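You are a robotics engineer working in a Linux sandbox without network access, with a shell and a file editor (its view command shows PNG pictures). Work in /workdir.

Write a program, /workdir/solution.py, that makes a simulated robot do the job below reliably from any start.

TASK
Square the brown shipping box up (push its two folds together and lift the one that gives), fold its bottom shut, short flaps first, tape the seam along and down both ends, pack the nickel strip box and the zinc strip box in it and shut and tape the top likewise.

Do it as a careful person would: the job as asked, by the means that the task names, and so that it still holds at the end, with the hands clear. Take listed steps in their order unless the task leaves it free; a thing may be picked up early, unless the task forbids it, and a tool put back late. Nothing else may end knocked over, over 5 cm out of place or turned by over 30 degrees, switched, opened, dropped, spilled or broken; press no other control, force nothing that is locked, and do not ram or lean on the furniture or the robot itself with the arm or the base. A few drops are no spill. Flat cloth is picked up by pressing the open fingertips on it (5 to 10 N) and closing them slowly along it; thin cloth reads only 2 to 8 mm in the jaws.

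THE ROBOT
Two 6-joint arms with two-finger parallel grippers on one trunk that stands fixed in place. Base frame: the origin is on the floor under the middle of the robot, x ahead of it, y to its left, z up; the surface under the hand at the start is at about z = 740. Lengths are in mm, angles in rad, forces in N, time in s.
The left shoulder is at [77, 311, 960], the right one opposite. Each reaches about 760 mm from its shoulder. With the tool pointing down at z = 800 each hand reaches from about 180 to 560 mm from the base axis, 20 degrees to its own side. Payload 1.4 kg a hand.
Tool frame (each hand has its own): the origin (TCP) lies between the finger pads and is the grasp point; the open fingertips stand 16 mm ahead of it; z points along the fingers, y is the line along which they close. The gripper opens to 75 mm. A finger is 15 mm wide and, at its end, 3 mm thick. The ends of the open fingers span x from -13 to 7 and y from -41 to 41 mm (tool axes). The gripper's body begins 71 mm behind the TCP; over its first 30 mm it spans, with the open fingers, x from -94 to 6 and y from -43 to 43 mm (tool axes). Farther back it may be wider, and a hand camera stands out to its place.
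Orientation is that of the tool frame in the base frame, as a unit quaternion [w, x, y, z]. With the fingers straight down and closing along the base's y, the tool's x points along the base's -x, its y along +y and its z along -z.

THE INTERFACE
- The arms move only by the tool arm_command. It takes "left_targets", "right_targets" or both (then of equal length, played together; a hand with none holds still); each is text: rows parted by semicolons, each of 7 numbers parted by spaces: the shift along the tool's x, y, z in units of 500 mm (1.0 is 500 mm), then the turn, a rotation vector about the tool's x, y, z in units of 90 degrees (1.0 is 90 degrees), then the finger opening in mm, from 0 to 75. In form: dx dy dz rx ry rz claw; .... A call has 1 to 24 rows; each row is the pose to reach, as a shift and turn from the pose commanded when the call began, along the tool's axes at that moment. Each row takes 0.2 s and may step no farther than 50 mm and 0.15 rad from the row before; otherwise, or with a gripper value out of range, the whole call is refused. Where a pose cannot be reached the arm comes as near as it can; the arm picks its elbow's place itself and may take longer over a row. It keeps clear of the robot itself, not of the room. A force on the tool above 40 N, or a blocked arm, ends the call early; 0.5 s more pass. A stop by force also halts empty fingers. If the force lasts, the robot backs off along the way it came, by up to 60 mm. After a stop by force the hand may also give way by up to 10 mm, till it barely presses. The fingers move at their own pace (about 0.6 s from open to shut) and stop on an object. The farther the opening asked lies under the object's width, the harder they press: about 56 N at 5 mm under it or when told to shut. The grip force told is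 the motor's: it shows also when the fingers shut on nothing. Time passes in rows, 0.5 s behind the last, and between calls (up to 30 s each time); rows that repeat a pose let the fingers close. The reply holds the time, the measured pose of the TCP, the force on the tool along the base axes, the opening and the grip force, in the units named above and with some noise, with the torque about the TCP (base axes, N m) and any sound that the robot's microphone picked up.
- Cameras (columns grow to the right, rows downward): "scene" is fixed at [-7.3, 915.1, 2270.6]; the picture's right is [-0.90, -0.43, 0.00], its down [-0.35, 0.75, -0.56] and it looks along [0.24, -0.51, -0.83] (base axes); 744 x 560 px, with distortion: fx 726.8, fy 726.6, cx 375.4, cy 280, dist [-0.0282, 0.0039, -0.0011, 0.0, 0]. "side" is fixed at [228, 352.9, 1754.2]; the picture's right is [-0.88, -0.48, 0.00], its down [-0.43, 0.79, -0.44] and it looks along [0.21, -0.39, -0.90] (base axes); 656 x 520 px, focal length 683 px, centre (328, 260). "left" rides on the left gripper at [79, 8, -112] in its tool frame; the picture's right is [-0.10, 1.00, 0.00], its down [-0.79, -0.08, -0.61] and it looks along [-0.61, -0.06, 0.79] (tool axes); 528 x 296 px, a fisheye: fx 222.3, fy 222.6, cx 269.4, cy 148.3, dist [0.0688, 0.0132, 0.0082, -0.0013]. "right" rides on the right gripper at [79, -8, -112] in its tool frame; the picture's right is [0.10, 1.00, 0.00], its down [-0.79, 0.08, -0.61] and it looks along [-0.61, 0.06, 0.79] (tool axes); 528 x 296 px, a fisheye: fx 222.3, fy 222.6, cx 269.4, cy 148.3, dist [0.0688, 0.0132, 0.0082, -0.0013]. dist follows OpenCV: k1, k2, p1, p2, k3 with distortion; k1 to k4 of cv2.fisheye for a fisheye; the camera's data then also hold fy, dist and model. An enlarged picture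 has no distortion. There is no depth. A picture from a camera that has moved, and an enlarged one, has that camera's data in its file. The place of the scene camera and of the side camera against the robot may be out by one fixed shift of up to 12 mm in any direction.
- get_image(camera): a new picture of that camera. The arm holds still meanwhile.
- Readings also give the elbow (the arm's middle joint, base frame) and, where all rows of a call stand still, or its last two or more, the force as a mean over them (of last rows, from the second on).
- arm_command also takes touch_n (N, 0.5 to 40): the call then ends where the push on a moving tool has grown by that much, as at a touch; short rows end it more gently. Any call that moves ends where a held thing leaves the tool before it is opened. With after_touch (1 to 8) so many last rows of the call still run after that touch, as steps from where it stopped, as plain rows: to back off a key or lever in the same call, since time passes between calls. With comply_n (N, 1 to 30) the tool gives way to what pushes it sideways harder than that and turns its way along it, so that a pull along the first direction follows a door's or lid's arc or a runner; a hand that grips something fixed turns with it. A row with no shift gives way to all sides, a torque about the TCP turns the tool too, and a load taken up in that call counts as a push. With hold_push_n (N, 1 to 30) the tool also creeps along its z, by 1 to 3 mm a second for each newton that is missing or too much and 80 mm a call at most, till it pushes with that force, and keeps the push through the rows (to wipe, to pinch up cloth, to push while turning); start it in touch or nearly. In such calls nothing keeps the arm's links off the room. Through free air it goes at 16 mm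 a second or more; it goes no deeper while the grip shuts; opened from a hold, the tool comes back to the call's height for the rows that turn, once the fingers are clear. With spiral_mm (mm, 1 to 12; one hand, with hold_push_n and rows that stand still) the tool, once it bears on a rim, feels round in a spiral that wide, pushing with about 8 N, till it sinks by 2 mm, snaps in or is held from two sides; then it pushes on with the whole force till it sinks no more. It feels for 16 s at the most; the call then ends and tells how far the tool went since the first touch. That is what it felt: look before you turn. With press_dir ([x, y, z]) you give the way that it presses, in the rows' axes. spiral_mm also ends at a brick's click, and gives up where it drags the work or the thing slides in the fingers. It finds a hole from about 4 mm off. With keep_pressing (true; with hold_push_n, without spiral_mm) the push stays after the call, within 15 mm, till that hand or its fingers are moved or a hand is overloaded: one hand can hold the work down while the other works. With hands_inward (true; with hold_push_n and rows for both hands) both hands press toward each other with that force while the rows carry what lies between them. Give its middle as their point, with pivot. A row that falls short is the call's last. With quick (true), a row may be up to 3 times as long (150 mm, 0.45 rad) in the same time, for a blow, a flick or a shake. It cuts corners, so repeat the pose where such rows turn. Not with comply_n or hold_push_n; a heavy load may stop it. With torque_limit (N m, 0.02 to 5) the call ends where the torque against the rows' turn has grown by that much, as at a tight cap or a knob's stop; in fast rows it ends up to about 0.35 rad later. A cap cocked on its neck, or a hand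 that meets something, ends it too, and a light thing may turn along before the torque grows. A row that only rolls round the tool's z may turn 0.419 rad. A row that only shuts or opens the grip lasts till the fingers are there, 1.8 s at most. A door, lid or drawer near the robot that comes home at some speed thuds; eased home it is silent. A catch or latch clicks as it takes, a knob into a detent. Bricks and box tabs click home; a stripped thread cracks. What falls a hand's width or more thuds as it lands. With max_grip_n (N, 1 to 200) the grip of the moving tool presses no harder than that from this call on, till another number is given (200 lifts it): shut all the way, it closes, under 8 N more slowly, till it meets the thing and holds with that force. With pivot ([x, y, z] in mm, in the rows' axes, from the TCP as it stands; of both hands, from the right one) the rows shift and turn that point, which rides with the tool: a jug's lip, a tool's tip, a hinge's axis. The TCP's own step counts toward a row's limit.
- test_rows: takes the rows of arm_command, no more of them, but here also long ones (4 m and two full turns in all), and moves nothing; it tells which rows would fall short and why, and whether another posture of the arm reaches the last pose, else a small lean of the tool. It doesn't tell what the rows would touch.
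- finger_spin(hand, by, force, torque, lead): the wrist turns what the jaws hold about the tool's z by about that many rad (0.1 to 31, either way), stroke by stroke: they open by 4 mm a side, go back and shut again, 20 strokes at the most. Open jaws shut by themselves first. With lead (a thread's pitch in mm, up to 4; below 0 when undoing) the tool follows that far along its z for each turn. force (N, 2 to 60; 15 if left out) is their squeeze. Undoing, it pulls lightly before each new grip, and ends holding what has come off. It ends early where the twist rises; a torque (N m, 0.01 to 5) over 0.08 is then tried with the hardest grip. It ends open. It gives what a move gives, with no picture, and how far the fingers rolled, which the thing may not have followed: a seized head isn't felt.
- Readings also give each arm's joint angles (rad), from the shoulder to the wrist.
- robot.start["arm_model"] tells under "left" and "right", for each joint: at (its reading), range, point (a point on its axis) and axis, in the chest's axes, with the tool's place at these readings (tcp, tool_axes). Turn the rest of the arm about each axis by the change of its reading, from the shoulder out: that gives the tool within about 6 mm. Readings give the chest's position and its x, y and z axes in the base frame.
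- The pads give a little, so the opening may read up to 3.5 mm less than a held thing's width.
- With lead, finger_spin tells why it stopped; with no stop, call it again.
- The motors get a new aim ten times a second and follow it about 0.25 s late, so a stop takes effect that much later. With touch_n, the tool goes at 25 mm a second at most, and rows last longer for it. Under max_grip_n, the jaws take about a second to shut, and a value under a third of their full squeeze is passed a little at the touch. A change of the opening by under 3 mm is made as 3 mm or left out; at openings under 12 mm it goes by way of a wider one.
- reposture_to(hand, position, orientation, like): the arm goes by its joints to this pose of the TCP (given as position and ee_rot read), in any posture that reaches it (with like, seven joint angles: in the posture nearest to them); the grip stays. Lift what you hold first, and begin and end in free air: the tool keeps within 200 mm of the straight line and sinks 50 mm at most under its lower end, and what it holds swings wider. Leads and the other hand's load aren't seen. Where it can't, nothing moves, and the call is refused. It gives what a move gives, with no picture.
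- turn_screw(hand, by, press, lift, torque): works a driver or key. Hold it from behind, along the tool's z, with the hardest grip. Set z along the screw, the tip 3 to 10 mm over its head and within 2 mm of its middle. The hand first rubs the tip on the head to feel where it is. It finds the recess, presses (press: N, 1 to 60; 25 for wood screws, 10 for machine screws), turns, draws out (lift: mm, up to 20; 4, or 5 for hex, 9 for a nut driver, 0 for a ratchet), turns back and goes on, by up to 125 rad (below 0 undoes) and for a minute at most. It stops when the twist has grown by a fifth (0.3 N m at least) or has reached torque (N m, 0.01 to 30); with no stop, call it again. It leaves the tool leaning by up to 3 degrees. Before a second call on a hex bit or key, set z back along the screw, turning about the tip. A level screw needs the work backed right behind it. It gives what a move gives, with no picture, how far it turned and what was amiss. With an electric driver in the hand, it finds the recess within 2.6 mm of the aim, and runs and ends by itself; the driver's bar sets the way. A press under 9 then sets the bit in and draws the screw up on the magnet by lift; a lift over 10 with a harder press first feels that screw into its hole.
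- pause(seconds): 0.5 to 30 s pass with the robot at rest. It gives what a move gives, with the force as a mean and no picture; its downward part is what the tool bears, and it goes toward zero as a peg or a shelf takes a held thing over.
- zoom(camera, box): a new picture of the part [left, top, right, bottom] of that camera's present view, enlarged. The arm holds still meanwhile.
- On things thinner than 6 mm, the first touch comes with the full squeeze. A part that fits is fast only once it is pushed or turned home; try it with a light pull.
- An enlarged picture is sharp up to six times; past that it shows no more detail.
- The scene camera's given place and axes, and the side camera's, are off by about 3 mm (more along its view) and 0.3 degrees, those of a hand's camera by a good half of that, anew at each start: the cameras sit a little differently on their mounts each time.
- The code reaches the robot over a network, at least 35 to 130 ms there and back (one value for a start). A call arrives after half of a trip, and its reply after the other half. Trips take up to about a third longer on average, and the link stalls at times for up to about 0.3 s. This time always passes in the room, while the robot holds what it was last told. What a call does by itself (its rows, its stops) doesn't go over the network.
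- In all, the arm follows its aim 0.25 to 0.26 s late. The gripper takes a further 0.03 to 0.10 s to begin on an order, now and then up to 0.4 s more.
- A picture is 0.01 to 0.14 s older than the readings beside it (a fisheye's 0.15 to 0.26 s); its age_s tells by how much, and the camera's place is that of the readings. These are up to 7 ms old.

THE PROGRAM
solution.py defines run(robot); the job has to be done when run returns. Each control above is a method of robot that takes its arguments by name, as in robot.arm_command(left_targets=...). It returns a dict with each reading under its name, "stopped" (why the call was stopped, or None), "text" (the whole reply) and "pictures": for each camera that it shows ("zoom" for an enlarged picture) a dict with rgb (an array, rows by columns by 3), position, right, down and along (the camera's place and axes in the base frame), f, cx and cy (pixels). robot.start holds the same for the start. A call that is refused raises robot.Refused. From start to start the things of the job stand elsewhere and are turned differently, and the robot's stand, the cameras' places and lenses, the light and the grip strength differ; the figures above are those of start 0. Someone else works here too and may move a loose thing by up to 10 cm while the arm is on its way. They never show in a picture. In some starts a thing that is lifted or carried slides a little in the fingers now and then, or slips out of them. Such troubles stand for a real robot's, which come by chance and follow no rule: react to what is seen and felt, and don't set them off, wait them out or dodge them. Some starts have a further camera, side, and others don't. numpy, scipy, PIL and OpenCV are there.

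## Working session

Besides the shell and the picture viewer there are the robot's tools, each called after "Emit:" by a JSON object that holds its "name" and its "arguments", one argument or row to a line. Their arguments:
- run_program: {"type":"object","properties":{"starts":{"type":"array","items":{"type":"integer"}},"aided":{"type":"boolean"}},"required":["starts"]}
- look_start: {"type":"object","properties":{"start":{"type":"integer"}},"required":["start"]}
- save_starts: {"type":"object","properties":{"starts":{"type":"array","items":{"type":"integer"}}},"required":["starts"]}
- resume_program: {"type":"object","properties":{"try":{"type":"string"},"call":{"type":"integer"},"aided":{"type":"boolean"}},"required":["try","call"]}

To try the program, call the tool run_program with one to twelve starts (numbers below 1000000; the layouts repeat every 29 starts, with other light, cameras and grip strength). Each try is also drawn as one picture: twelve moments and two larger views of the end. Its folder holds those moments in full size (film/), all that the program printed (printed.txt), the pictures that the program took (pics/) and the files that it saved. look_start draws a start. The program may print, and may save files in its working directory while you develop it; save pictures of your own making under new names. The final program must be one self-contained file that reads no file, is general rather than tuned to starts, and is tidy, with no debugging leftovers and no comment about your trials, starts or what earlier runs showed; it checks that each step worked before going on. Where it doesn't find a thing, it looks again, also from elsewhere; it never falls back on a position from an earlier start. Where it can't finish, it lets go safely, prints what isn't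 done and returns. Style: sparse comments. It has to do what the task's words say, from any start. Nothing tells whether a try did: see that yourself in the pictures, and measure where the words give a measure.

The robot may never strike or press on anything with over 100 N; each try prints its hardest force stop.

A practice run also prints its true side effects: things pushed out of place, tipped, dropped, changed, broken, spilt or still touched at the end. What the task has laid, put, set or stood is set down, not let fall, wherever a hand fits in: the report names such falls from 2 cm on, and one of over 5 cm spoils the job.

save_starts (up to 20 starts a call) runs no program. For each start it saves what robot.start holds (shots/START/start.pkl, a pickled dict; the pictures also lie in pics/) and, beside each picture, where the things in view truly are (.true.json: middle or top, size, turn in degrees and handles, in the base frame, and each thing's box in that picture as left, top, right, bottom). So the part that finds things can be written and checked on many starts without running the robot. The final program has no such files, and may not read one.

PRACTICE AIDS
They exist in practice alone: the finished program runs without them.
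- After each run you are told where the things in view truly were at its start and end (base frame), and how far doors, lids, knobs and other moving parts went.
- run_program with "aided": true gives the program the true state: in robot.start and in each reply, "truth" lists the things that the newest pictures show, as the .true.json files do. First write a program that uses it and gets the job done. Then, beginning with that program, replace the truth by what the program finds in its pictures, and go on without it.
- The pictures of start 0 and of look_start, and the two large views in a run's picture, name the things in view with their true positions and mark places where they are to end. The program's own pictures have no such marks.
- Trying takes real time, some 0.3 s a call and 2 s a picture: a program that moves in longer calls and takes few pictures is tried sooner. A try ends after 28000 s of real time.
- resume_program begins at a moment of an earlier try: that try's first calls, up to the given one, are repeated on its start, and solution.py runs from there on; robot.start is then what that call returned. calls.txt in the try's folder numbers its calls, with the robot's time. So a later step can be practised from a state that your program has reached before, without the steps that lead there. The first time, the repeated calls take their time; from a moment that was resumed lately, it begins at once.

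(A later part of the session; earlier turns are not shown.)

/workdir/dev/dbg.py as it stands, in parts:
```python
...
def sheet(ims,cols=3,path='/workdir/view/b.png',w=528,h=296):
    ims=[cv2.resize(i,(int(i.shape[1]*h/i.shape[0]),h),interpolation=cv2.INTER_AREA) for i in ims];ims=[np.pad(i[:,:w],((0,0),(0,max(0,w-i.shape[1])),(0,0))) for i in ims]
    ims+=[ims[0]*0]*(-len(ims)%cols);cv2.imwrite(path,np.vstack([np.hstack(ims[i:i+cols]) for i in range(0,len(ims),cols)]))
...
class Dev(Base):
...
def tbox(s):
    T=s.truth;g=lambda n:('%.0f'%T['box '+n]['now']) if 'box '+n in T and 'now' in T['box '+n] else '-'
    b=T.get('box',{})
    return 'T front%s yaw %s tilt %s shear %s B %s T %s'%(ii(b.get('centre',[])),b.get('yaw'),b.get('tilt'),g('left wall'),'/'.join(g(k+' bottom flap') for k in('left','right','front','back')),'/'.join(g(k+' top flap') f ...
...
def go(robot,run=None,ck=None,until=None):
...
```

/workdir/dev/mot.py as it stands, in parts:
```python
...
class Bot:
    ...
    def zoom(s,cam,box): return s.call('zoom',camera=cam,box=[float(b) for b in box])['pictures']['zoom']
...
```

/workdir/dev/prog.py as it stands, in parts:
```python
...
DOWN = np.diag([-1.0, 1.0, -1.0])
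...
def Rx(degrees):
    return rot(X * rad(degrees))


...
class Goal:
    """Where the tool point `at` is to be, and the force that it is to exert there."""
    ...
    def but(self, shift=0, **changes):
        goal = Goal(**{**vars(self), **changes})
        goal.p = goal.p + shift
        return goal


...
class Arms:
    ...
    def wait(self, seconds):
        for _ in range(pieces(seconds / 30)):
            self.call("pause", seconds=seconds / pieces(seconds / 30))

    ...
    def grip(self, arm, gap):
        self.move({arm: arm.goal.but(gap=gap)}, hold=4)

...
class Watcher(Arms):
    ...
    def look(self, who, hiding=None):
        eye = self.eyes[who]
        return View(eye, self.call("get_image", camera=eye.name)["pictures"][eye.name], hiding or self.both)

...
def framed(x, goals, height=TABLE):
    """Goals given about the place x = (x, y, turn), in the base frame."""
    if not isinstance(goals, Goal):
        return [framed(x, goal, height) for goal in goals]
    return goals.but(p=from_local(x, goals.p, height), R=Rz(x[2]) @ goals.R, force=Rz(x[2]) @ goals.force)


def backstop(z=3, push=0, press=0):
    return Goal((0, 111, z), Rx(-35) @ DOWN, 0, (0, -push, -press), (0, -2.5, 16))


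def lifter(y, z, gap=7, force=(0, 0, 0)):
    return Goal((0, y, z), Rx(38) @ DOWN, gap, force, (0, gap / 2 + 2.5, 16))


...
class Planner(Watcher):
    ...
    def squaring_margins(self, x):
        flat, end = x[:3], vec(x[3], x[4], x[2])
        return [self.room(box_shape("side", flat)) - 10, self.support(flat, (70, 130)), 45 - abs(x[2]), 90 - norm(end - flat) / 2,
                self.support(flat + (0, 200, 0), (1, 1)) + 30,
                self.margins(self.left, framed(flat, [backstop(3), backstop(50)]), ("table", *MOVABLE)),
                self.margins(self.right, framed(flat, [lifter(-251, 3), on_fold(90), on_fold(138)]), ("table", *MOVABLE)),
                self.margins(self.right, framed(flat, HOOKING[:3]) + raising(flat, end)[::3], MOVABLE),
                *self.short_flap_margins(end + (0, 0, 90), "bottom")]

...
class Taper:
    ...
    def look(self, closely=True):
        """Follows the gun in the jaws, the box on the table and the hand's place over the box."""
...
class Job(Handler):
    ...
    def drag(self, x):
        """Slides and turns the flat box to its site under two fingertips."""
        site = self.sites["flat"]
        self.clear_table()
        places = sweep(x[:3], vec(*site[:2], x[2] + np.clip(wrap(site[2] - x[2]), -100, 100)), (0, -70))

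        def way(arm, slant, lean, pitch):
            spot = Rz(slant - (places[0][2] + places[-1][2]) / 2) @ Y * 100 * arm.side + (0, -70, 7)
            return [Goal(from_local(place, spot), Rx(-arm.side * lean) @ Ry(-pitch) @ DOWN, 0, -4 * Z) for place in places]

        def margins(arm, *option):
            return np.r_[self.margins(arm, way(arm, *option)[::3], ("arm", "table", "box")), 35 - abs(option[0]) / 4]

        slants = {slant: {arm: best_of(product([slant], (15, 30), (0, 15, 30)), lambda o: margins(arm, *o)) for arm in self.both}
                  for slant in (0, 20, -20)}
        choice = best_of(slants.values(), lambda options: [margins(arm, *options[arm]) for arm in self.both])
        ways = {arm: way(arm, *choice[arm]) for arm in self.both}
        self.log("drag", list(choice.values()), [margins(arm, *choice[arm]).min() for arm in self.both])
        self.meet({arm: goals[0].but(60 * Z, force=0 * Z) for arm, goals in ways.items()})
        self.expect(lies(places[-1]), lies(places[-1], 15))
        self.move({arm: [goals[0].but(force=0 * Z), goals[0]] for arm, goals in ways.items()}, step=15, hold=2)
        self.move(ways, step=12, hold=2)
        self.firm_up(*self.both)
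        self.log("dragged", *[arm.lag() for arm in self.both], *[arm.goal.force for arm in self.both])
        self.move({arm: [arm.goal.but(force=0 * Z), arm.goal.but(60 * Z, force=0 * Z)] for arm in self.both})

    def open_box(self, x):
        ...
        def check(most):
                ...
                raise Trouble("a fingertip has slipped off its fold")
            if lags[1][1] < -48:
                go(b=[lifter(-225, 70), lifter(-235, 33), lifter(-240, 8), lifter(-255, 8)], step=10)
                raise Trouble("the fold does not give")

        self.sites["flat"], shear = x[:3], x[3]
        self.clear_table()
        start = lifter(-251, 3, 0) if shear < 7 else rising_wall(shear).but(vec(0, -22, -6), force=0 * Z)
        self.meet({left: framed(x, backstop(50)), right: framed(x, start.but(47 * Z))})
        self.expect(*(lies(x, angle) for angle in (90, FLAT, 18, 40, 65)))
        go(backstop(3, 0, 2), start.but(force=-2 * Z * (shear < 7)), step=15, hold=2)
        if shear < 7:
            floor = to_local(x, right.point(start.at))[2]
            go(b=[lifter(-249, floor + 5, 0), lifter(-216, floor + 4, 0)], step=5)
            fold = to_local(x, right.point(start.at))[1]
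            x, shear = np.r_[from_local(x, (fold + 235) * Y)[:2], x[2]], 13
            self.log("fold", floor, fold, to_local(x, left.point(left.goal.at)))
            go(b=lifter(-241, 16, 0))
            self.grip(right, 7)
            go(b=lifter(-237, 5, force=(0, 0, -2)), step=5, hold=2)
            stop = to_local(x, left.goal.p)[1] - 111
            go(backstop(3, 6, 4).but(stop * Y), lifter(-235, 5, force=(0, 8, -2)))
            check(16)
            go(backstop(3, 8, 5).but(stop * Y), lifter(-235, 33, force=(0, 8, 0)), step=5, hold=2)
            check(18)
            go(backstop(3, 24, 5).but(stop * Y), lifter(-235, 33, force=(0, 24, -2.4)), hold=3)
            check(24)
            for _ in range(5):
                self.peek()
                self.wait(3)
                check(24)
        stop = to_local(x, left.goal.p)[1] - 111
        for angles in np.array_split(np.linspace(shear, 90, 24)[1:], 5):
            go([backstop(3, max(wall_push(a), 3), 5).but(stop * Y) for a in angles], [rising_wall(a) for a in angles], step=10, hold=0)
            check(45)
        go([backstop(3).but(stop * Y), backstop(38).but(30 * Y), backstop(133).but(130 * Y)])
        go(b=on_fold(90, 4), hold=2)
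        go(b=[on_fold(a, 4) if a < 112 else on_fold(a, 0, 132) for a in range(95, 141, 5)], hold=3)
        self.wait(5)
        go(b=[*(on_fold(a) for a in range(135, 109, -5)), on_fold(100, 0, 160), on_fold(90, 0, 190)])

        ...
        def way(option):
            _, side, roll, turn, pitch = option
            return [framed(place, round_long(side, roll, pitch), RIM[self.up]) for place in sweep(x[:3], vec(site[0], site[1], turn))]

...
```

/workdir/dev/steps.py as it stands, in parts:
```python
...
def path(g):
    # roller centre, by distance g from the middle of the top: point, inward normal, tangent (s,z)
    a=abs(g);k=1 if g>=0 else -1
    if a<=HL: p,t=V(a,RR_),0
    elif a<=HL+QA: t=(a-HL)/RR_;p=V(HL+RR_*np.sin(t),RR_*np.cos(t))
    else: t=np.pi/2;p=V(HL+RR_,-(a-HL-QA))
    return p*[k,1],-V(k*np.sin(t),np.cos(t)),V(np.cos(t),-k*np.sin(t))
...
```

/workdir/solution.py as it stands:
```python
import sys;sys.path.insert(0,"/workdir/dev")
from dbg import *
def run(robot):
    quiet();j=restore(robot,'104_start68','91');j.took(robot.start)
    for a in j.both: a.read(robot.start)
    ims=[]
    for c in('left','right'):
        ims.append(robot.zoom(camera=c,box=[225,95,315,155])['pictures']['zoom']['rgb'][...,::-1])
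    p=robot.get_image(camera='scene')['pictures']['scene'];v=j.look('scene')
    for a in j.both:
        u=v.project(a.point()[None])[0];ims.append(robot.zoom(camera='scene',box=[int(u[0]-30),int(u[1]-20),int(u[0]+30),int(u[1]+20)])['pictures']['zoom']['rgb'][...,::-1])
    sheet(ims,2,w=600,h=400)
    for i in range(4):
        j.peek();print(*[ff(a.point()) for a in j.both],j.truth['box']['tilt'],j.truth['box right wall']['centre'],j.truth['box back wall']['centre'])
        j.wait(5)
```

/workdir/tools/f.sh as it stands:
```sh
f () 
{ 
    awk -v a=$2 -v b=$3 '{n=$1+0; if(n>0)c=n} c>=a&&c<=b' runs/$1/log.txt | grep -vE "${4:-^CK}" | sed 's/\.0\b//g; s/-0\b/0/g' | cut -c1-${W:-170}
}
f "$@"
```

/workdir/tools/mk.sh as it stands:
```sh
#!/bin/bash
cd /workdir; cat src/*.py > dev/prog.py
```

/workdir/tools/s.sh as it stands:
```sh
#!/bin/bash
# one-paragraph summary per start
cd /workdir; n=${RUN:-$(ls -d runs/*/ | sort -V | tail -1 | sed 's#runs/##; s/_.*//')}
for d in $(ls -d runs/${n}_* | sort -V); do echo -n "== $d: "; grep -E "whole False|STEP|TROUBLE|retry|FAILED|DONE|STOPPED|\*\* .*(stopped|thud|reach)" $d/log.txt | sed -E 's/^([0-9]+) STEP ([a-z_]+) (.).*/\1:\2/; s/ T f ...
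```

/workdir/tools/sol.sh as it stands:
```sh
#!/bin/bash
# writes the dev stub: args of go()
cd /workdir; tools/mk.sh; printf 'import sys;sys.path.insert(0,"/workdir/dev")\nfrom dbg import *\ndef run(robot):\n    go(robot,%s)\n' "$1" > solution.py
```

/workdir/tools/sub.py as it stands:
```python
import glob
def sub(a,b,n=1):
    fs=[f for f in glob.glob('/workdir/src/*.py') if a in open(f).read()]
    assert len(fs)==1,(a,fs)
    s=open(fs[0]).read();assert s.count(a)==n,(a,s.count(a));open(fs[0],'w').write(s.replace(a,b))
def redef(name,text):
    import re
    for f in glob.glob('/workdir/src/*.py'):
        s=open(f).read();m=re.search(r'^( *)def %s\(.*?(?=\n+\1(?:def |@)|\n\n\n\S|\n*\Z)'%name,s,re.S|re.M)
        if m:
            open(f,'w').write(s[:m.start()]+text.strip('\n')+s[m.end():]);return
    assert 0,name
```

View /workdir/view/b.png

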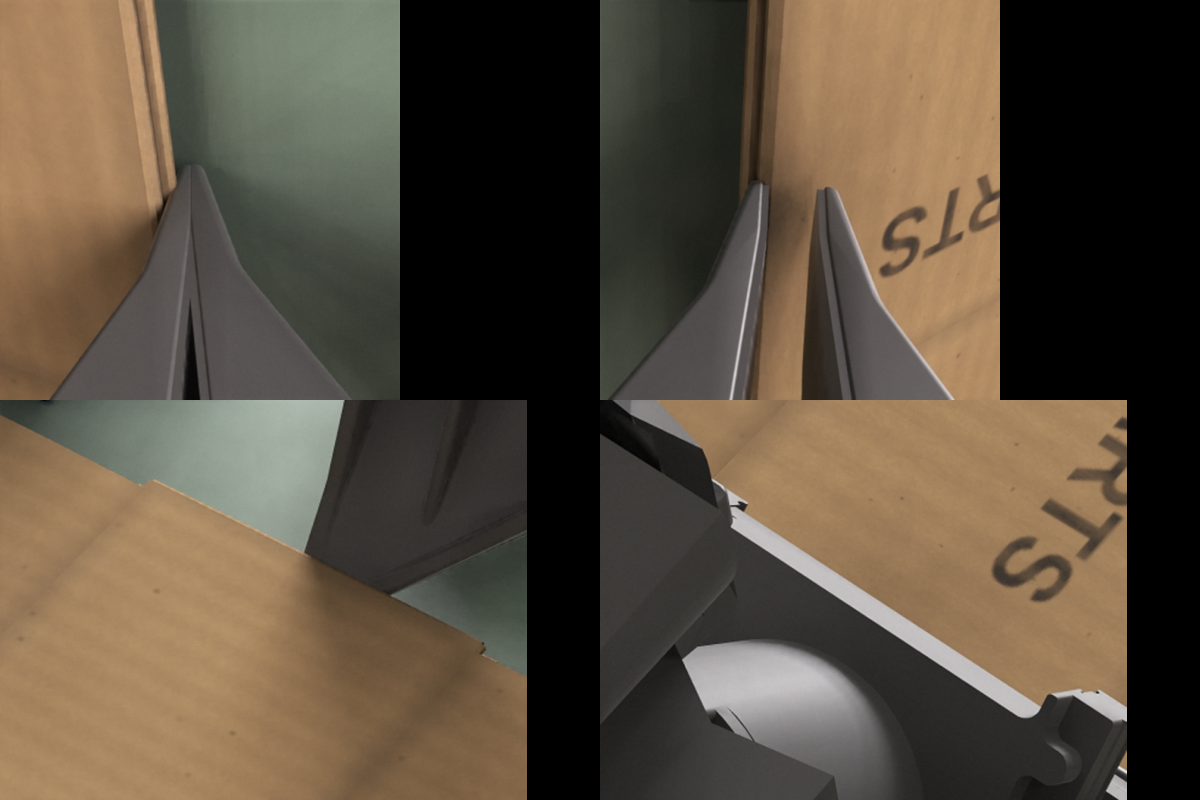

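```bash
cd /workdir; cat > /tmp/e.py <<'E'
import sys;sys.path.insert(0,'tools')
from sub import *
sub('''def backstop(z=3, push=0, press=0):
    return Goal((0, 111, z), Rx(-35) @ DOWN, 0, (0, -push, -press), (0, -2.5, 16))''','''def backstop(shear, z=3, push=0, press=0):
    """The fingertip behind the fold that stays down: steep at first, then leaning out of the rising wall's way."""
    return Goal((0, 111, z), Rx(-np.interp(shear, (30, 75), (18, 35))) @ DOWN, 0, (0, -push, -press), (0, -2.5, 16))''')
sub('''[backstop(3), backstop(50)]''','''[backstop(0), backstop(0, 50), backstop(90)]''')
sub('''framed(x, backstop(50)), right''','''framed(x, backstop(shear, 50)), right''')
sub('''go(backstop(3, 0, 2), start''','''go(backstop(shear, 3, 0, 2), start''')
sub('''backstop(3, 6, 4)''','''backstop(0, 3, 6, 4)''')
sub('''backstop(3, 8, 5)''','''backstop(0, 3, 8, 5)''')
sub('''backstop(3, 24, 5)''','''backstop(0, 3, 24, 5)''')
sub('''backstop(3, max(''','''backstop(a, 3, max(''')
sub('''[backstop(3).but(stop * Y), backstop(38).but(30 * Y), backstop(133).but(130 * Y)]''','''[backstop(90).but(stop * Y), backstop(90, 38).but(30 * Y), backstop(90, 133).but(130 * Y)]''')
sub('''            for _ in range(5):
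                self.peek()
                self.wait(3)
                check(24)
''','''            self.peek()
            self.wait(8)
            self.peek()
''')
sub('''            check(18)
''','''            check(18)
            self.peek()
''')
sub('''            check(16)
''','''            check(16)
            self.peek()
''')
E
python3 /tmp/e.py; tools/sol.sh "None,None,'stand_up'"
```

```text
(no output)
```

Emit:
{"name": "run_program", "arguments": {
  "starts": [65,68,96,105],
  "aided": true
}}

```text
start 65: the program ran to its end; ended at 322 s after 151 calls; force stops 1, the hardest at 40 N; side effects: none; picture: runs/108_start65/film.png
truly, at the start (base frame, mm): brown shipping box middle [410.0, -128.0, 742.0], turned -73.0 degrees; nickel strip box middle [425.0, 120.0, 758.0], turned -4.0 degrees; brown shipping box inside top [372.0, -140.0, 813.0], turned -73.0 degrees; zinc strip box middle [568.0, 70.0, 758.0], turned -123.0 degrees; brown shipping box left bottom flap middle [327.0, -123.0, 748.0], turned to 0.0 degrees (shut 90.0, open 0.0); brown shipping box front bottom flap middle [332.0, -153.0, 742.0], turned to 0.0 degrees (shut 90.0, open 0.0); brown shipping box left wall middle [401.0, -100.0, 748.0], turned to 2.0 degrees (shut 90.0, open 0.0); brown shipping box back bottom flap middle [374.0, -286.0, 751.0], turned to 0.0 degrees (shut 90.0, open 0.0); brown shipping box back wall middle [452.0, -262.0, 751.0], turned to 178.0 degrees (shut 90.0, open 0.0); brown shipping box left top flap middle [475.0, -76.0, 748.0], turned to 0.0 degrees (shut 90.0, open 0.0); brown shipping box right bottom flap middle [387.0, -314.0, 744.0], turned to -0.0 degrees (shut 90.0, open 0.0); brown shipping box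 front top flap middle [488.0, -104.0, 742.0], turned to 0.0 degrees (shut 90.0, open 0.0); brown shipping box right wall middle [461.0, -291.0, 744.0], turned to 2.0 degrees (shut 90.0, open 0.0); brown shipping box back top flap middle [530.0, -237.0, 751.0], turned to 0.0 degrees (shut 90.0, open 0.0)
truly, at the end (base frame, mm): brown shipping box middle [430.0, -57.0, 742.0], turned -102.0 degrees; nickel strip box middle [361.0, 182.0, 758.0], turned 1.0 degrees; brown shipping box inside top [391.0, -49.0, 813.0], turned -102.0 degrees; zinc strip box middle [507.0, 178.0, 758.0], turned 2.0 degrees; brown shipping box right bottom flap middle [334.0, -141.0, 814.0], turned to 0.0 degrees (shut 90.0, open 0.0); brown shipping box right wall middle [409.0, -156.0, 814.0], turned to 90.3 degrees (shut 90.0, open 0.0); brown shipping box back bottom flap middle [351.0, -40.0, 885.0], turned to 0.0 degrees (shut 90.0, open 0.0); brown shipping box right top flap middle [485.0, -172.0, 814.0], turned to 0.0 degrees (shut 90.0, open 0.0); brown shipping box back wall middle [430.0, -56.0, 885.0], turned to 89.7 degrees (shut 90.0, open 0.0); brown shipping box left bottom flap middle [375.0, 59.0, 814.0], turned to 0.0 degrees (shut 90.0, open 0.0); brown shipping box back top flap middle [510.0, -73.0, 885.0], turned to 0.0 degrees (shut 90.0, open 0.0); brown shipping box left wall middle [451.0, 43.0, 814.0], turned to 90.3 degrees (shut 90.0, open 0.0); brown shipping box front bottom flap middle [351.0, -40.0, 742.0], turned to 0.1 degrees (shut 90.0, open 0.0); red tape gun middle [561.0, -448.0, 769.0], turned 2.0 degrees; brown shipping box front top flap middle [510.0, -74.0, 742.0], turned to 0.1 degrees (shut 90.0, open 0.0); brown shipping box left top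 flap middle [527.0, 27.0, 814.0], turned to 0.0 degrees (shut 90.0, open 0.0)
truly, parts that move: brown shipping box left bottom flap turns from 90 (shut) to 0 (open) degrees: 0 at the start, 0 to 0 on the way, 0 at the end; brown shipping box front bottom flap turns from 90 (shut) to 0 (open) degrees: 0 at the start, 0 to 0.1 on the way, 0.1 at the end; brown shipping box left wall turns from 90 (shut) to 0 (open) degrees: 2 at the start, 2 to 135 on the way, 90.3 at the end; brown shipping box back bottom flap turns from 90 (shut) to 0 (open) degrees: 0 at the start, 0 to 0 on the way, 0 at the end; brown shipping box back wall turns from 90 (shut) to 0 (open) degrees: 178 at the start, 45 to 178 on the way, 89.7 at the end; brown shipping box left top flap turns from 90 (shut) to 0 (open) degrees: 0 at the start, 0 to 0 on the way, 0 at the end; brown shipping box right bottom flap turns from 90 (shut) to 0 (open) degrees: -0 at the start, -0 to -0 on the way, 0 at the end; brown shipping box front top flap turns from 90 (shut) to 0 (open) degrees: 0 at the start, 0 to 0.1 on the way, 0.1 at the end

start 68: the program ran to its end; ended at 545 s after 268 calls; force stops 0; side effects: none; picture: runs/108_start68/film.png
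truly, at the start (base frame, mm): brown shipping box middle [452.0, -91.0, 742.0], turned -106.0 degrees; nickel strip box middle [375.0, 137.0, 758.0], turned -178.0 degrees; brown shipping box inside top [414.0, -80.0, 813.0], turned -106.0 degrees; zinc strip box middle [552.0, 120.0, 758.0], turned 119.0 degrees; red tape gun middle [439.0, -438.0, 769.0], turned 5.0 degrees; brown shipping box left bottom flap middle [386.0, -41.0, 748.0], turned to 0.0 degrees (shut 90.0, open 0.0); brown shipping box front bottom flap middle [374.0, -68.0, 742.0], turned to 0.0 degrees (shut 90.0, open 0.0); brown shipping box left wall middle [460.0, -62.0, 748.0], turned to 2.0 degrees (shut 90.0, open 0.0); brown shipping box right wall middle [405.0, -255.0, 744.0], turned to 2.0 degrees (shut 90.0, open 0.0); brown shipping box right top flap middle [479.0, -276.0, 744.0], turned to -0.0 degrees (shut 90.0, open 0.0); brown shipping box right bottom flap middle [330.0, -233.0, 744.0], turned to -0.0 degrees (shut 90.0, open 0.0); brown shipping box back wall middle [413.0, -225.0, 751.0], turned to 178.0 degrees (shut 90.0, open 0.0); brown shipping box left top flap middle [534.0, -84.0, 748.0], turned to 0.0 degrees (shut 90.0, open 0.0); brown shipping box back top flap middle [491.0, -248.0, 751.0], turned to 0.0 degrees (shut 90.0, open 0.0); brown shipping box back bottom flap middle [335.0, -203.0, 751.0], turned to 0.0 degrees (shut 90.0, open 0.0); brown shipping box front top flap middle [530.0, -114.0, 742.0], turned to 0.0 degrees (shut 90.0, open 0.0)
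truly, at the end (base frame, mm): brown shipping box middle [416.0, 56.0, 742.0], turned -98.0 degrees; nickel strip box middle [333.0, 229.0, 758.0], turned 0.0 degrees; brown shipping box inside top [376.0, 62.0, 813.0], turned -98.0 degrees; zinc strip box middle [563.0, 218.0, 758.0], turned 88.0 degrees; brown shipping box left bottom flap middle [354.0, 168.0, 814.0], turned to 1.3 degrees (shut 90.0, open 0.0); brown shipping box back bottom flap middle [335.0, 69.0, 886.0], turned to -1.3 degrees (shut 90.0, open 0.0); brown shipping box left wall middle [430.0, 158.0, 814.0], turned to 90.3 degrees (shut 90.0, open 0.0); red tape gun middle [439.0, -438.0, 769.0], turned 5.0 degrees; brown shipping box back wall middle [416.0, 57.0, 885.0], turned to 89.7 degrees (shut 90.0, open 0.0); brown shipping box left top flap middle [507.0, 146.0, 814.0], turned to 1.3 degrees (shut 90.0, open 0.0); brown shipping box right bottom flap middle [324.0, -33.0, 814.0], turned to -0.1 degrees (shut 90.0, open 0.0); brown shipping box right wall middle [401.0, -44.0, 814.0], turned to 90.3 degrees (shut 90.0, open 0.0); brown shipping box back top flap middle [496.0, 46.0, 886.0], turned to -1.3 degrees (shut 90.0, open 0.0); brown shipping box front bottom flap middle [335.0, 68.0, 742.0], turned to 0.7 degrees (shut 90.0, open 0.0); brown shipping box right top flap middle [478.0, -55.0, 814.0], turned to 0.3 degrees (shut 90.0, open 0.0); brown shipping box front top flap middle [496.0, 44.0, 742.0], turned to 0.4 degrees (shut 90.0, open 0.0)
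truly, parts that move: brown shipping box left bottom flap turns from 90 (shut) to 0 (open) degrees: 0 at the start, 0 to 4.5 on the way, 1.3 at the end; brown shipping box front bottom flap turns from 90 (shut) to 0 (open) degrees: 0 at the start, -0.2 to 0.7 on the way, 0.7 at the end; brown shipping box left wall turns from 90 (shut) to 0 (open) degrees: 2 at the start, 2 to 135 on the way, 90.3 at the end; brown shipping box right wall turns from 90 (shut) to 0 (open) degrees: 2 at the start, 2 to 135 on the way, 90.3 at the end; brown shipping box right top flap turns from 90 (shut) to 0 (open) degrees: -0 at the start, -0.1 to 0.3 on the way, 0.3 at the end; brown shipping box right bottom flap turns from 90 (shut) to 0 (open) degrees: -0 at the start, -0.1 to -0 on the way, -0.1 at the end; brown shipping box back wall turns from 90 (shut) to 0 (open) degrees: 178 at the start, 45 to 178 on the way, 89.7 at the end; brown shipping box left top flap turns from 90 (shut) to 0 (open) degrees: 0 at the start, 0 to 8.2 on the way, 1.3 at the end

start 96: the program ran to its end; ended at 358 s after 177 calls; force stops 1, the hardest at 40 N; side effects: none; picture: runs/108_start96/film.png
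truly, at the start (base frame, mm): brown shipping box middle [442.0, -98.0, 742.0], turned -95.0 degrees; nickel strip box middle [337.0, 114.0, 758.0], turned 86.0 degrees; brown shipping box inside top [403.0, -95.0, 813.0], turned -95.0 degrees; zinc strip box middle [448.0, 142.0, 758.0], turned 105.0 degrees; brown shipping box back bottom flap middle [349.0, -231.0, 751.0], turned to 0.0 degrees (shut 90.0, open 0.0); brown shipping box front bottom flap middle [361.0, -91.0, 742.0], turned to 0.0 degrees (shut 90.0, open 0.0); brown shipping box right bottom flap middle [351.0, -261.0, 744.0], turned to -0.0 degrees (shut 90.0, open 0.0); brown shipping box left bottom flap middle [367.0, -61.0, 748.0], turned to 0.0 degrees (shut 90.0, open 0.0); brown shipping box back wall middle [430.0, -237.0, 751.0], turned to 178.0 degrees (shut 90.0, open 0.0); brown shipping box right wall middle [428.0, -268.0, 744.0], turned to 2.0 degrees (shut 90.0, open 0.0); brown shipping box left wall middle [445.0, -68.0, 748.0], turned to 2.0 degrees (shut 90.0, open 0.0); brown shipping box back top flap middle [511.0, -244.0, 751.0], turned to 0.0 degrees (shut 90.0, open 0.0); brown shipping box front top flap middle [523.0, -105.0, 742.0], turned to 0.0 degrees (shut 90.0, open 0.0); brown shipping box right top flap middle [505.0, -274.0, 744.0], turned to -0.0 degrees (shut 90.0, open 0.0); brown shipping box left top flap middle [522.0, -74.0, 748.0], turned to 0.0 degrees (shut 90.0, open 0.0); red tape gun middle [468.0, -417.0, 769.0], turned 7.0 degrees
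truly, at the end (base frame, mm): brown shipping box middle [413.0, -22.0, 742.0], turned -99.0 degrees; nickel strip box middle [305.0, 201.0, 758.0], turned 91.0 degrees; brown shipping box inside top [374.0, -16.0, 813.0], turned -99.0 degrees; zinc strip box middle [487.0, 223.0, 758.0], turned -180.0 degrees; brown shipping box right bottom flap middle [320.0, -110.0, 814.0], turned to 0.1 degrees (shut 90.0, open 0.0); brown shipping box right wall middle [397.0, -122.0, 814.0], turned to 90.2 degrees (shut 90.0, open 0.0); brown shipping box left bottom flap middle [352.0, 91.0, 814.0], turned to 0.0 degrees (shut 90.0, open 0.0); red tape gun middle [468.0, -417.0, 769.0], turned 7.0 degrees; brown shipping box right top flap middle [473.0, -134.0, 814.0], turned to 0.1 degrees (shut 90.0, open 0.0); brown shipping box back bottom flap middle [332.0, -8.0, 885.0], turned to 0.0 degrees (shut 90.0, open 0.0); brown shipping box left wall middle [429.0, 79.0, 814.0], turned to 90.2 degrees (shut 90.0, open 0.0); brown shipping box back wall middle [413.0, -21.0, 885.0], turned to 89.8 degrees (shut 90.0, open 0.0); brown shipping box back top flap middle [493.0, -34.0, 885.0], turned to 0.0 degrees (shut 90.0, open 0.0); brown shipping box left top flap middle [505.0, 67.0, 814.0], turned to 0.0 degrees (shut 90.0, open 0.0); brown shipping box front bottom flap middle [332.0, -9.0, 742.0], turned to 0.1 degrees (shut 90.0, open 0.0)
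truly, parts that move: brown shipping box back bottom flap turns from 90 (shut) to 0 (open) degrees: 0 at the start, 0 to 0 on the way, 0 at the end; brown shipping box front bottom flap turns from 90 (shut) to 0 (open) degrees: 0 at the start, 0 to 0.1 on the way, 0.1 at the end; brown shipping box right bottom flap turns from 90 (shut) to 0 (open) degrees: -0 at the start, -0 to 0.1 on the way, 0.1 at the end; brown shipping box left bottom flap turns from 90 (shut) to 0 (open) degrees: 0 at the start, 0 to 0 on the way, 0 at the end; brown shipping box back wall turns from 90 (shut) to 0 (open) degrees: 178 at the start, 45 to 178 on the way, 89.8 at the end; brown shipping box right wall turns from 90 (shut) to 0 (open) degrees: 2 at the start, 2 to 135 on the way, 90.2 at the end; brown shipping box left wall turns from 90 (shut) to 0 (open) degrees: 2 at the start, 2 to 135 on the way, 90.2 at the end; brown shipping box back top flap turns from 90 (shut) to 0 (open) degrees: 0 at the start, 0 to 0 on the way, 0 at the end

start 105: the program ran to its end; ended at 281 s after 134 calls; force stops 0; side effects: none; picture: runs/108_start105/film.png
truly, at the start (base frame, mm): brown shipping box middle [363.0, -40.0, 742.0], turned -74.0 degrees; nickel strip box middle [290.0, 216.0, 758.0], turned 47.0 degrees; brown shipping box inside top [325.0, -52.0, 813.0], turned -74.0 degrees; zinc strip box middle [484.0, 155.0, 758.0], turned 33.0 degrees; brown shipping box left bottom flap middle [281.0, -33.0, 748.0], turned to 0.0 degrees (shut 90.0, open 0.0); brown shipping box front bottom flap middle [285.0, -63.0, 742.0], turned to 0.0 degrees (shut 90.0, open 0.0); brown shipping box left wall middle [355.0, -12.0, 748.0], turned to 2.0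 degrees (shut 90.0, open 0.0); brown shipping box back bottom flap middle [325.0, -198.0, 751.0], turned to 0.0 degrees (shut 90.0, open 0.0); brown shipping box left top flap middle [429.0, 10.0, 748.0], turned to 0.0 degrees (shut 90.0, open 0.0); brown shipping box back wall middle [403.0, -175.0, 751.0], turned to 178.0 degrees (shut 90.0, open 0.0); brown shipping box right bottom flap middle [337.0, -225.0, 744.0], turned to -0.0 degrees (shut 90.0, open 0.0); brown shipping box front top flap middle [442.0, -18.0, 742.0], turned to 0.0 degrees (shut 90.0, open 0.0); brown shipping box right wall middle [411.0, -204.0, 744.0], turned to 2.0 degrees (shut 90.0, open 0.0); brown shipping box back top flap middle [481.0, -152.0, 751.0], turned to 0.0 degrees (shut 90.0, open 0.0); brown shipping box right top flap middle [485.0, -182.0, 744.0], turned to -0.0 degrees (shut 90.0, open 0.0); box leaflet middle [674.0, -54.0, 873.0], turned -93.0 degrees
truly, at the end (base frame, mm): brown shipping box middle [407.0, 27.0, 742.0], turned -88.0 degrees; nickel strip box middle [290.0, 216.0, 758.0], turned 47.0 degrees; zinc strip box middle [456.0, 251.0, 758.0], turned -1.0 degrees; brown shipping box left bottom flap middle [327.0, 127.0, 814.0], turned to 0.0 degrees (shut 90.0, open 0.0); red tape gun middle [402.0, -439.0, 769.0], turned 8.0 degrees; brown shipping box left wall middle [404.0, 130.0, 814.0], turned to 90.3 degrees (shut 90.0, open 0.0); brown shipping box right bottom flap middle [333.0, -76.0, 814.0], turned to 0.0 degrees (shut 90.0, open 0.0); brown shipping box back bottom flap middle [326.0, 26.0, 885.0], turned to 0.0 degrees (shut 90.0, open 0.0); brown shipping box left top flap middle [481.0, 132.0, 814.0], turned to 0.0 degrees (shut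 90.0, open 0.0); brown shipping box right wall middle [410.0, -74.0, 814.0], turned to 90.3 degrees (shut 90.0, open 0.0); brown shipping box back wall middle [407.0, 28.0, 885.0], turned to 89.7 degrees (shut 90.0, open 0.0); brown shipping box right top flap middle [487.0, -72.0, 814.0], turned to 0.0 degrees (shut 90.0, open 0.0); brown shipping box back top flap middle [488.0, 31.0, 885.0], turned to 0.0 degrees (shut 90.0, open 0.0); brown shipping box front bottom flap middle [326.0, 25.0, 742.0], turned to 0.1 degrees (shut 90.0, open 0.0)
truly, parts that move: brown shipping box left bottom flap turns from 90 (shut) to 0 (open) degrees: 0 at the start, 0 to 0 on the way, 0 at the end; brown shipping box front bottom flap turns from 90 (shut) to 0 (open) degrees: 0 at the start, 0 to 0.1 on the way, 0.1 at the end; brown shipping box left wall turns from 90 (shut) to 0 (open) degrees: 2 at the start, 2 to 135 on the way, 90.3 at the end; brown shipping box back bottom flap turns from 90 (shut) to 0 (open) degrees: 0 at the start, 0 to 0 on the way, 0 at the end; brown shipping box left top flap turns from 90 (shut) to 0 (open) degrees: 0 at the start, 0 to 0 on the way, 0 at the end; brown shipping box back wall turns from 90 (shut) to 0 (open) degrees: 178 at the start, 45 to 178 on the way, 89.7 at the end; brown shipping box right bottom flap turns from 90 (shut) to 0 (open) degrees: -0 at the start, -0 to -0 on the way, 0 at the end; brown shipping box front top flap turns from 90 (shut) to 0 (open) degrees: 0 at the start, 0 to 0.1 on the way, 0.1 at the end
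```

```bash
cd /workdir; cat > tools/lags.sh <<'E'
for d in runs/$1_*; do awk -v d=$d '/ fold [-0-9]/{if(s)print d,s; s="f"$3"/"$4} /peek/{split($3,c,",");s=s" <z"substr(c[3],1,3)" s"$9">"} /  lags/{gsub(/[()]/,"",$3);gsub(/[()]/,"",$4);split($3,a,",");split($4,b,",");s=s sprintf(" [%d|%d,%d]",a[2],b[2],b[3])} /TROUBLE/{s=s" "$0} END{print d,s}' $d/log.txt; done | sed 's#runs/##; s/start//'
E
bash tools/lags.sh 108; RUN=108 tools/s.sh
```

```text
108_105 f2.12/-220.8 [0|1,2] <z742 s2> [-1|2,-1] <z748 s2> [-4|9,3] <z742 s12> <z742 s12> [0|-6,-1] [1|-18,-4] [6|-26,2] [6|-7,20] [6|5,24]
108_65  105 TROUBLE a move was stopped: stopped in row 6 (right hand): the force on the tool passed its limit at 40 N (the readings are from after the stop); the commanded pose is now the measured one
108_65 f5.2/-221.1 [-1|1,4] <z742 s2> [-2|2,0] <z748 s2> [-5|8,5] <z742 s13> <z742 s13> [0|-4,0] [3|-13,-1] [5|-20,7] [5|-5,21] [6|3,26]
108_68 f2.44/-221.6 [-1|2,3] <z745 s2> [-1|7,0] <z751 s2> [-4|11,2] <z751 s2> <z752 s2> [0|-7,-4] [1|1,-1] [1|0,-1] [0|0,-3] [0|0,0]
108_68 f2.73/-222.3 [-1|2,4] <z745 s2> [-1|8,1] <z751 s2> [-5|11,2] <z752 s2> <z752 s2> [-1|-7,-3] [3|-25,-13] [11|-47,-22] [14|-67,-29] 190 TROUBLE the fold does not give
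108_68 f2.13/-221.5 [-1|-1,3] <z742 s2> [-2|0,-4] <z747 s2> [-6|5,0] <z742 s11> <z742 s11> [-1|-11,-7] [2|-23,-12] [4|-29,0] [5|-6,21] [5|5,25]
108_96  99 TROUBLE a move was stopped: stopped in row 6 (right hand): the force on the tool passed its limit at 40 N (the readings are from after the stop); the commanded pose is now the measured one
108_96 f3.9/-224.5 [-3|0,3] <z742 s2> [-4|2,0] <z748 s2> [-7|7,4] <z742 s12> <z742 s13> [-2|-6,-3] [-1|-16,-2] [3|-24,2] [5|-6,21] [4|2,25]
== runs/108_start65: 49:drag|99:open|105 TROUBLE row 6 (right hand): the force on the tool passed its limit at 40 N (the readings are from after th|116:open|STOPPED|
== runs/108_start68: 49:drag|98:open|151:open|190 TROUBLE the fold does not give|199:open|STOPPED|
== runs/108_start96: 49:drag|56 retry the zinc is not in the left hand|99 TROUBLE row 6 (right hand): the force on the tool passed its limit at 40 N (the readings are from after the|110:drag|126:drag|142:open|STOPPED|
== runs/108_start105: 49:drag|81:open|STOPPED|
```

```bash
cd /workdir; W=140 tools/f.sh 108_start65 99 106 '^CK|^[0-9]+ box'; grep STOP runs/108_start65/dev.txt; W=140 tools/f.sh 108_start96 86 127 '^CK|^[0-9]+ box';grep -B3 STOP runs/108_start96/dev.txt; sed -n '99,106p' runs/108_start65/calls.txt; sed -n '92,100p' runs/108_start96/calls.txt
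```

```text
     T front(422,-69,742) yaw -103 tilt 0 shear 2 B 0/0/0/0 T 0/0/0/0
99 site flat (407.5,-59.4,-13.3) 16.7 17.2
99 STEP open_box side
104 confirm (-2.4,0.8,0.3) 0.97 [[80 81] [69 74] [22 22]]
105 **  stopped in row 6 (right hand): the force on the tool passed its limit at 40 N (the readings are from after the stop); the commanded 
105 TROUBLE a move was stopped: stopped in row 6 (right hand): the force on the tool passed its limit at 40 N (the readings are from after t
105 right 19 2.0 (-3,-6,-18) (-0.4,2.0,0.6,-3.1,1.5,-1.2) (-23,45,109,38,50,-13) step 52 6 STOP
89 down (-7.1,2.8,2) (0.5,-1.5,0)
93 drag [[0 15 15] [0 15 30]] [35 35]
98 confirm (0.5,0.5,0.1) 0.88 [[63 73] [63 69] [80 91]]
99 **  stopped in row 6 (right hand): the force on the tool passed its limit at 40 N (the readings are from after the stop); the commanded p
99 TROUBLE a move was stopped: stopped in row 6 (right hand): the force on the tool passed its limit at 40 N (the readings are from after th
     T front(442,-98,742) yaw -95 tilt 0 shear 2 B 0/0/0/0 T 0/0/0/0
110 site flat (396,-27.5,-12) -11.5 24.4
110 STEP drag side
110 drag [[0 15 15] [0 15 30]] [35 35]
115 confirm (0.4,0.7,0.1) 0.89 [[71 81] [64 71] [81 92]]
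118 dragged (3.3,-6.1,3.3) (20.9,-4,11) (0.2,1,-4) (0.3,2.8,-4)
     T front(409,-34,742) yaw -97 tilt 0 shear 2 B 0/0/0/0 T 0/0/0/0
126 site flat (396,-27.5,-12) -1.65 24.4
126 STEP drag side
126 drag [[0 15 0] [0 15 0]] [35 35]
99 left 44 4.1 (-10,13,-41) (0.1,4.2,1.4,-1.8,1.5,0.7) (41,54,76,32,87,44) step 95 6 
99 right 38 4.3 (-21,2,-32) (0.5,4.7,1.8,-2.4,0.9,0.5) (-4,27,129,-5,73,6) step 73 6 STOP
99 218.8 s get_image
100 224.0 s arm_command
101 227.0 s arm_command
102 227.1 s get_image
103 227.2 s get_image
104 227.3 s get_image
105 229.3 s arm_command
106 231.3 s arm_command
92 194.5 s arm_command
93 197.9 s arm_command
94 201.7 s arm_command
95 205.4 s arm_command
96 205.5 s get_image
97 205.6 s get_image
98 205.7 s get_image
99 207.6 s arm_command
100 209.6 s arm_command
```

```bash
cd /workdir; grep -h STOP runs/10[2-4]_*/dev.txt | head; for d in runs/09[0-9]_* runs/10[2-4]_*; do [ -f $d/log.txt ] && grep -H "\*\*.*passed its limit" $d/log.txt | cut -c1-80; done | head -30; grep -E "^(10[0-9]|11[0-9]) " runs/104_start65/dev.txt; grep -E "drag|fold " runs/10[348]_start96/log.txt; grep -E "calib" runs/10[348]_start96/log.txt runs/10[348]_start65/log.txt
```

```text
411 right 16 4.2 (-7,-13,-6) (-1.0,-2.7,3.5,-2.1,2.4,-3.5) (-7,-13,101,68,82,1) step 191 17 STOP
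609 left 41 2.2 (1,-37,-18) (5.0,6.8,-6.5,-0.6,2.6,3.5) (36,26,110,32,75,38) step 66 6 STOP
103 left 16 1.9 (5,-4,15) (0.1,-1.7,-0.9,1.0,-1.0,-0.1) (2,32,101,47,89,95) step 80 6 STOP
58 left 11 2.1 (-2,10,5) (-1.1,-3.3,3.5,-2.2,0.6,-0.8) (19,28,105,46,87,20) step 97 6 STOP
75 left 7 2.4 (6,2,3) (-0.4,-1.4,0.9,-1.7,0.8,-1.1) (29,14,126,41,88,-60) step 99 4 STOP
runs/095_start48/log.txt:832 **  stopped in row 1 (right hand): the force on the
runs/095_start48/log.txt:931 **  stopped in row 1 (right hand): the force on the
runs/095_start48/log.txt:1024 **  stopped in row 1 (right hand): the force on th
runs/095_start48/log.txt:1119 **  stopped in row 1 (right hand): the force on th
runs/095_start48/log.txt:1216 **  stopped in row 3 (right hand): the force on th
runs/095_start48/log.txt:1426 **  stopped in row 1 (right hand): the force on th
runs/099_start65/log.txt:733 **  stopped in row 1 (right hand): the force on the
runs/104_start102/log.txt:609 **  stopped in row 6 (left hand): the force on the
runs/104_start102/log.txt:791 **  stopped (right hand): the force on the tool pa
100 left 41 4.5 (-10,15,-37) (0.1,3.7,1.2,-0.6,1.5,0.2) (46,52,79,27,88,50) step 95 8 
runs/104_start96/log.txt:49 STEP drag side
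runs/104_start96/log.txt:93 drag [[0 15 15] [0 15 30]] [35.0 35.0]
runs/104_start96/log.txt:101 dragged (3.3,-4.4,3.3) (14.4,2.3,12.0) (-0.4,1.5,-4.0) (1.5,5.3,-4.0)
runs/104_start96/log.txt:109 STEP drag side
runs/104_start96/log.txt:109 drag [[0 15 0] [0 15 0]] [35.0 35.0]
runs/104_start96/log.txt:117 dragged (6.5,-3.3,5.8) (14.2,-6.6,4.7) (-0.9,0.3,-4.0) (-2.0,3.2,-4.0)
runs/104_start96/log.txt:125 STEP drag side
runs/104_start96/log.txt:125 drag [[0 15 0] [0 15 0]] [35.0 35.0]
runs/104_start96/log.txt:133 dragged (7.3,-2.8,4.9) (8.0,-7.2,5.3) (-0.8,-0.2,-4.0) (-0.8,2.8,-4.0)
runs/104_start96/log.txt:148 fold 2.72 -230.6 (-8.9,104.8,-0.5)
runs/108_start96/log.txt:49 STEP drag side
runs/108_start96/log.txt:93 drag [[0 15 15] [0 15 30]] [35.0 35.0]
runs/108_start96/log.txt:110 STEP drag side
runs/108_start96/log.txt:110 drag [[0 15 15] [0 15 30]] [35.0 35.0]
runs/108_start96/log.txt:118 dragged (3.3,-6.1,3.3) (20.9,-4.0,11.0) (-0.2,1.0,-4.0) (-0.3,2.8,-4.0)
runs/108_start96/log.txt:126 STEP drag side
runs/108_start96/log.txt:126 drag [[0 15 0] [0 15 0]] [35.0 35.0]
runs/108_start96/log.txt:134 dragged (4.7,-4.2,3.6) (14.7,-4.4,6.5) (-0.4,1.0,-4.0) (-2.0,3.0,-4.0)
runs/108_start96/log.txt:149 fold 3.9 -224.5 (-9.9,99.2,-1.1)
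runs/104_start96/log.txt:42 calibration (447.9,-100.7,-5.3) 0.92 2.44
runs/108_start96/log.txt:42 calibration (447.9,-100.9,-5.3) 0.92 2.44
runs/103_start65/log.txt:42 calibration (412.2,-130.6,16.8) 0.99 2.61
runs/104_start65/log.txt:42 calibration (412.2,-130.7,16.7) 0.99 2.66
runs/108_start65/log.txt:42 calibration (412.2,-130.7,16.7) 0.99 2.56
```

```bash
cd /workdir; cat > /tmp/e.py <<'E'
import sys;sys.path.insert(0,'tools')
from sub import *
sub('''def backstop(shear, z=3, push=0, press=0):
    """The fingertip behind the fold that stays down: steep at first, then leaning out of the rising wall's way."""
    return Goal((0, 111, z), Rx(-np.interp(shear, (30, 75), (18, 35))) @ DOWN, 0, (0, -push, -press), (0, -2.5, 16))''','''def backstop(z=3, push=0, press=0):
    return Goal((0, 111, z), Rx(-35) @ DOWN, 0, (0, -push, -press), (0, -2.5, 16))''')
sub('''[backstop(0), backstop(0, 50), backstop(90)]''','''[backstop(3), backstop(50)]''')
sub('''framed(x, backstop(shear, 50)), right''','''framed(x, backstop(50)), right''')
sub('''go(backstop(shear, 3, 0, 2), start.but(force=-2 * Z * (shear < 7)), step=15''','''go(backstop(3, 0, 2), start.but(force=-2 * Z * (shear < 7)), step=7''')
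sub('''backstop(0, 3, 6, 4)''','''backstop(3, 6, 4)''')
sub('''backstop(0, 3, 8, 5)''','''backstop(3, 8, 5)''')
sub('''backstop(0, 3, 24, 5)''','''backstop(3, 24, 5)''')
sub('''backstop(a, 3, max(''','''backstop(3, max(''')
sub('''[backstop(90).but(stop * Y), backstop(90, 38).but(30 * Y), backstop(90, 133).but(130 * Y)]''','''[backstop(3).but(stop * Y), backstop(38).but(30 * Y), backstop(133).but(130 * Y)]''')
sub('''goals[0]] for arm, goals in ways.items()}, step=15''','''goals[0]] for arm, goals in ways.items()}, step=7''')
sub('''def lifter(y, z, gap=7,''','''def lifter(y, z, gap=5,''')
sub('''self.grip(right, 7)''','''self.grip(right, 5)''')
sub('''go(b=lifter(-237, 5, force''','''go(b=lifter(-237, 4, force''')
sub('''lifter(-235, 5, force''','''lifter(-235, 4, force''')
E
python3 /tmp/e.py; cat >> dev/dbg.py <<'E'
def _peek(s):
    s.look('scene');print('   peek',tbox(s),'gap',s.right.gap)
    if os.path.exists('/workdir/dev/ZOOM'):
        s.zs=getattr(s,'zs',[])+[s.robot.zoom(camera='right',box=[240,100,300,145])['pictures']['zoom']['rgb'][...,::-1]];s.n+=1;sheet(s.zs,4,w=400,h=300)
Dev.peek=_peek
E
touch dev/ZOOM; tools/sol.sh "'104_start68','91','stand_up'"
```

```text
(no output)
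```

Emit:
{"name": "resume_program", "arguments": {
  "try": "104_start68",
  "call": 91,
  "aided": true
}}

```text
start 68: the program ran to its end; ended at 443 s after 141 calls; force stops 0; side effects: none; picture: runs/109_start68/film.png
truly, at the start (base frame, mm): brown shipping box middle [452.0, -91.0, 742.0], turned -106.0 degrees; nickel strip box middle [375.0, 137.0, 758.0], turned -178.0 degrees; brown shipping box inside top [414.0, -80.0, 813.0], turned -106.0 degrees; zinc strip box middle [552.0, 120.0, 758.0], turned 119.0 degrees; red tape gun middle [439.0, -438.0, 769.0], turned 5.0 degrees; brown shipping box left bottom flap middle [386.0, -41.0, 748.0], turned to 0.0 degrees (shut 90.0, open 0.0); brown shipping box front bottom flap middle [374.0, -68.0, 742.0], turned to 0.0 degrees (shut 90.0, open 0.0); brown shipping box left wall middle [460.0, -62.0, 748.0], turned to 2.0 degrees (shut 90.0, open 0.0); brown shipping box right wall middle [405.0, -255.0, 744.0], turned to 2.0 degrees (shut 90.0, open 0.0); brown shipping box right top flap middle [479.0, -276.0, 744.0], turned to -0.0 degrees (shut 90.0, open 0.0); brown shipping box right bottom flap middle [330.0, -233.0, 744.0], turned to -0.0 degrees (shut 90.0, open 0.0); brown shipping box back wall middle [413.0, -225.0, 751.0], turned to 178.0 degrees (shut 90.0, open 0.0); brown shipping box left top flap middle [534.0, -84.0, 748.0], turned to 0.0 degrees (shut 90.0, open 0.0); brown shipping box back top flap middle [491.0, -248.0, 751.0], turned to 0.0 degrees (shut 90.0, open 0.0); brown shipping box back bottom flap middle [335.0, -203.0, 751.0], turned to 0.0 degrees (shut 90.0, open 0.0); brown shipping box front top flap middle [530.0, -114.0, 742.0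], turned to 0.0 degrees (shut 90.0, open 0.0)
truly, at the end (base frame, mm): brown shipping box middle [409.0, 2.0, 742.0], turned -91.0 degrees; nickel strip box middle [308.0, 198.0, 758.0], turned 90.0 degrees; brown shipping box inside top [370.0, 2.0, 813.0], turned -91.0 degrees; zinc strip box middle [438.0, 246.0, 758.0], turned 0.0 degrees; brown shipping box left bottom flap middle [333.0, 104.0, 814.0], turned to 1.3 degrees (shut 90.0, open 0.0); brown shipping box right bottom flap middle [331.0, -99.0, 814.0], turned to 0.3 degrees (shut 90.0, open 0.0); red tape gun middle [439.0, -438.0, 769.0], turned 5.0 degrees; brown shipping box left wall middle [410.0, 104.0, 814.0], turned to 90.3 degrees (shut 90.0, open 0.0); brown shipping box right wall middle [408.0, -100.0, 814.0], turned to 90.3 degrees (shut 90.0, open 0.0); brown shipping box back bottom flap middle [328.0, 3.0, 885.0], turned to -0.0 degrees (shut 90.0, open 0.0); brown shipping box left top flap middle [488.0, 103.0, 814.0], turned to 0.0 degrees (shut 90.0, open 0.0); brown shipping box right top flap middle [485.0, -101.0, 814.0], turned to 0.2 degrees (shut 90.0, open 0.0); brown shipping box back wall middle [409.0, 2.0, 885.0], turned to 89.7 degrees (shut 90.0, open 0.0); brown shipping box back top flap middle [491.0, 1.0, 885.0], turned to 0.2 degrees (shut 90.0, open 0.0); brown shipping box front bottom flap middle [328.0, 2.0, 742.0], turned to 0.1 degrees (shut 90.0, open 0.0)
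truly, parts that move: brown shipping box left bottom flap turns from 90 (shut) to 0 (open) degrees: 0 at the start, 0 to 2.6 on the way, 1.3 at the end; brown shipping box front bottom flap turns from 90 (shut) to 0 (open) degrees: 0 at the start, 0 to 0.1 on the way, 0.1 at the end; brown shipping box left wall turns from 90 (shut) to 0 (open) degrees: 2 at the start, 2 to 135 on the way, 90.3 at the end; brown shipping box right wall turns from 90 (shut) to 0 (open) degrees: 2 at the start, 2 to 135 on the way, 90.3 at the end; brown shipping box right top flap turns from 90 (shut) to 0 (open) degrees: -0 at the start, -0.2 to 0.3 on the way, 0.2 at the end; brown shipping box right bottom flap turns from 90 (shut) to 0 (open) degrees: -0 at the start, -0 to 0.3 on the way, 0.3 at the end; brown shipping box back wall turns from 90 (shut) to 0 (open) degrees: 178 at the start, 45 to 178 on the way, 89.7 at the end; brown shipping box left top flap turns from 90 (shut) to 0 (open) degrees: 0 at the start, 0 to 0.1 on the way, 0 at the end
```

```bash
cd /workdir; bash tools/lags.sh 109; grep peek runs/109*/log.txt | sed 's/.*gap//' | tr '\n' ' '
```

```text
109_68 f2.07/-222.7 [-1|2,3] <z745 s2> [-21|26,11] 129 TROUBLE a fingertip has slipped off its fold
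109_68 f2.38/-221.8 [0|1,3] <z745 s2> [-1|2,0] <z752 s2> [-5|6,1] <z752 s2> <z755 s2> [-18|19,9] [-17|4,0] [-16|0,-2] [-16|-1,-3] [-16|-2,-3]
109_68 f2.59/-221.8 [0|0,3] <z742 s2> [0|1,-1] <z748 s2> [-4|7,1] <z742 s12> <z742 s12> [0|-6,0] [0|-15,0] [0|-21,10] [0|-5,23] [0|2,24]
 5.7  5.7  5.5  4.7  6.0  5.7  5.5  4.7  4.7 
```

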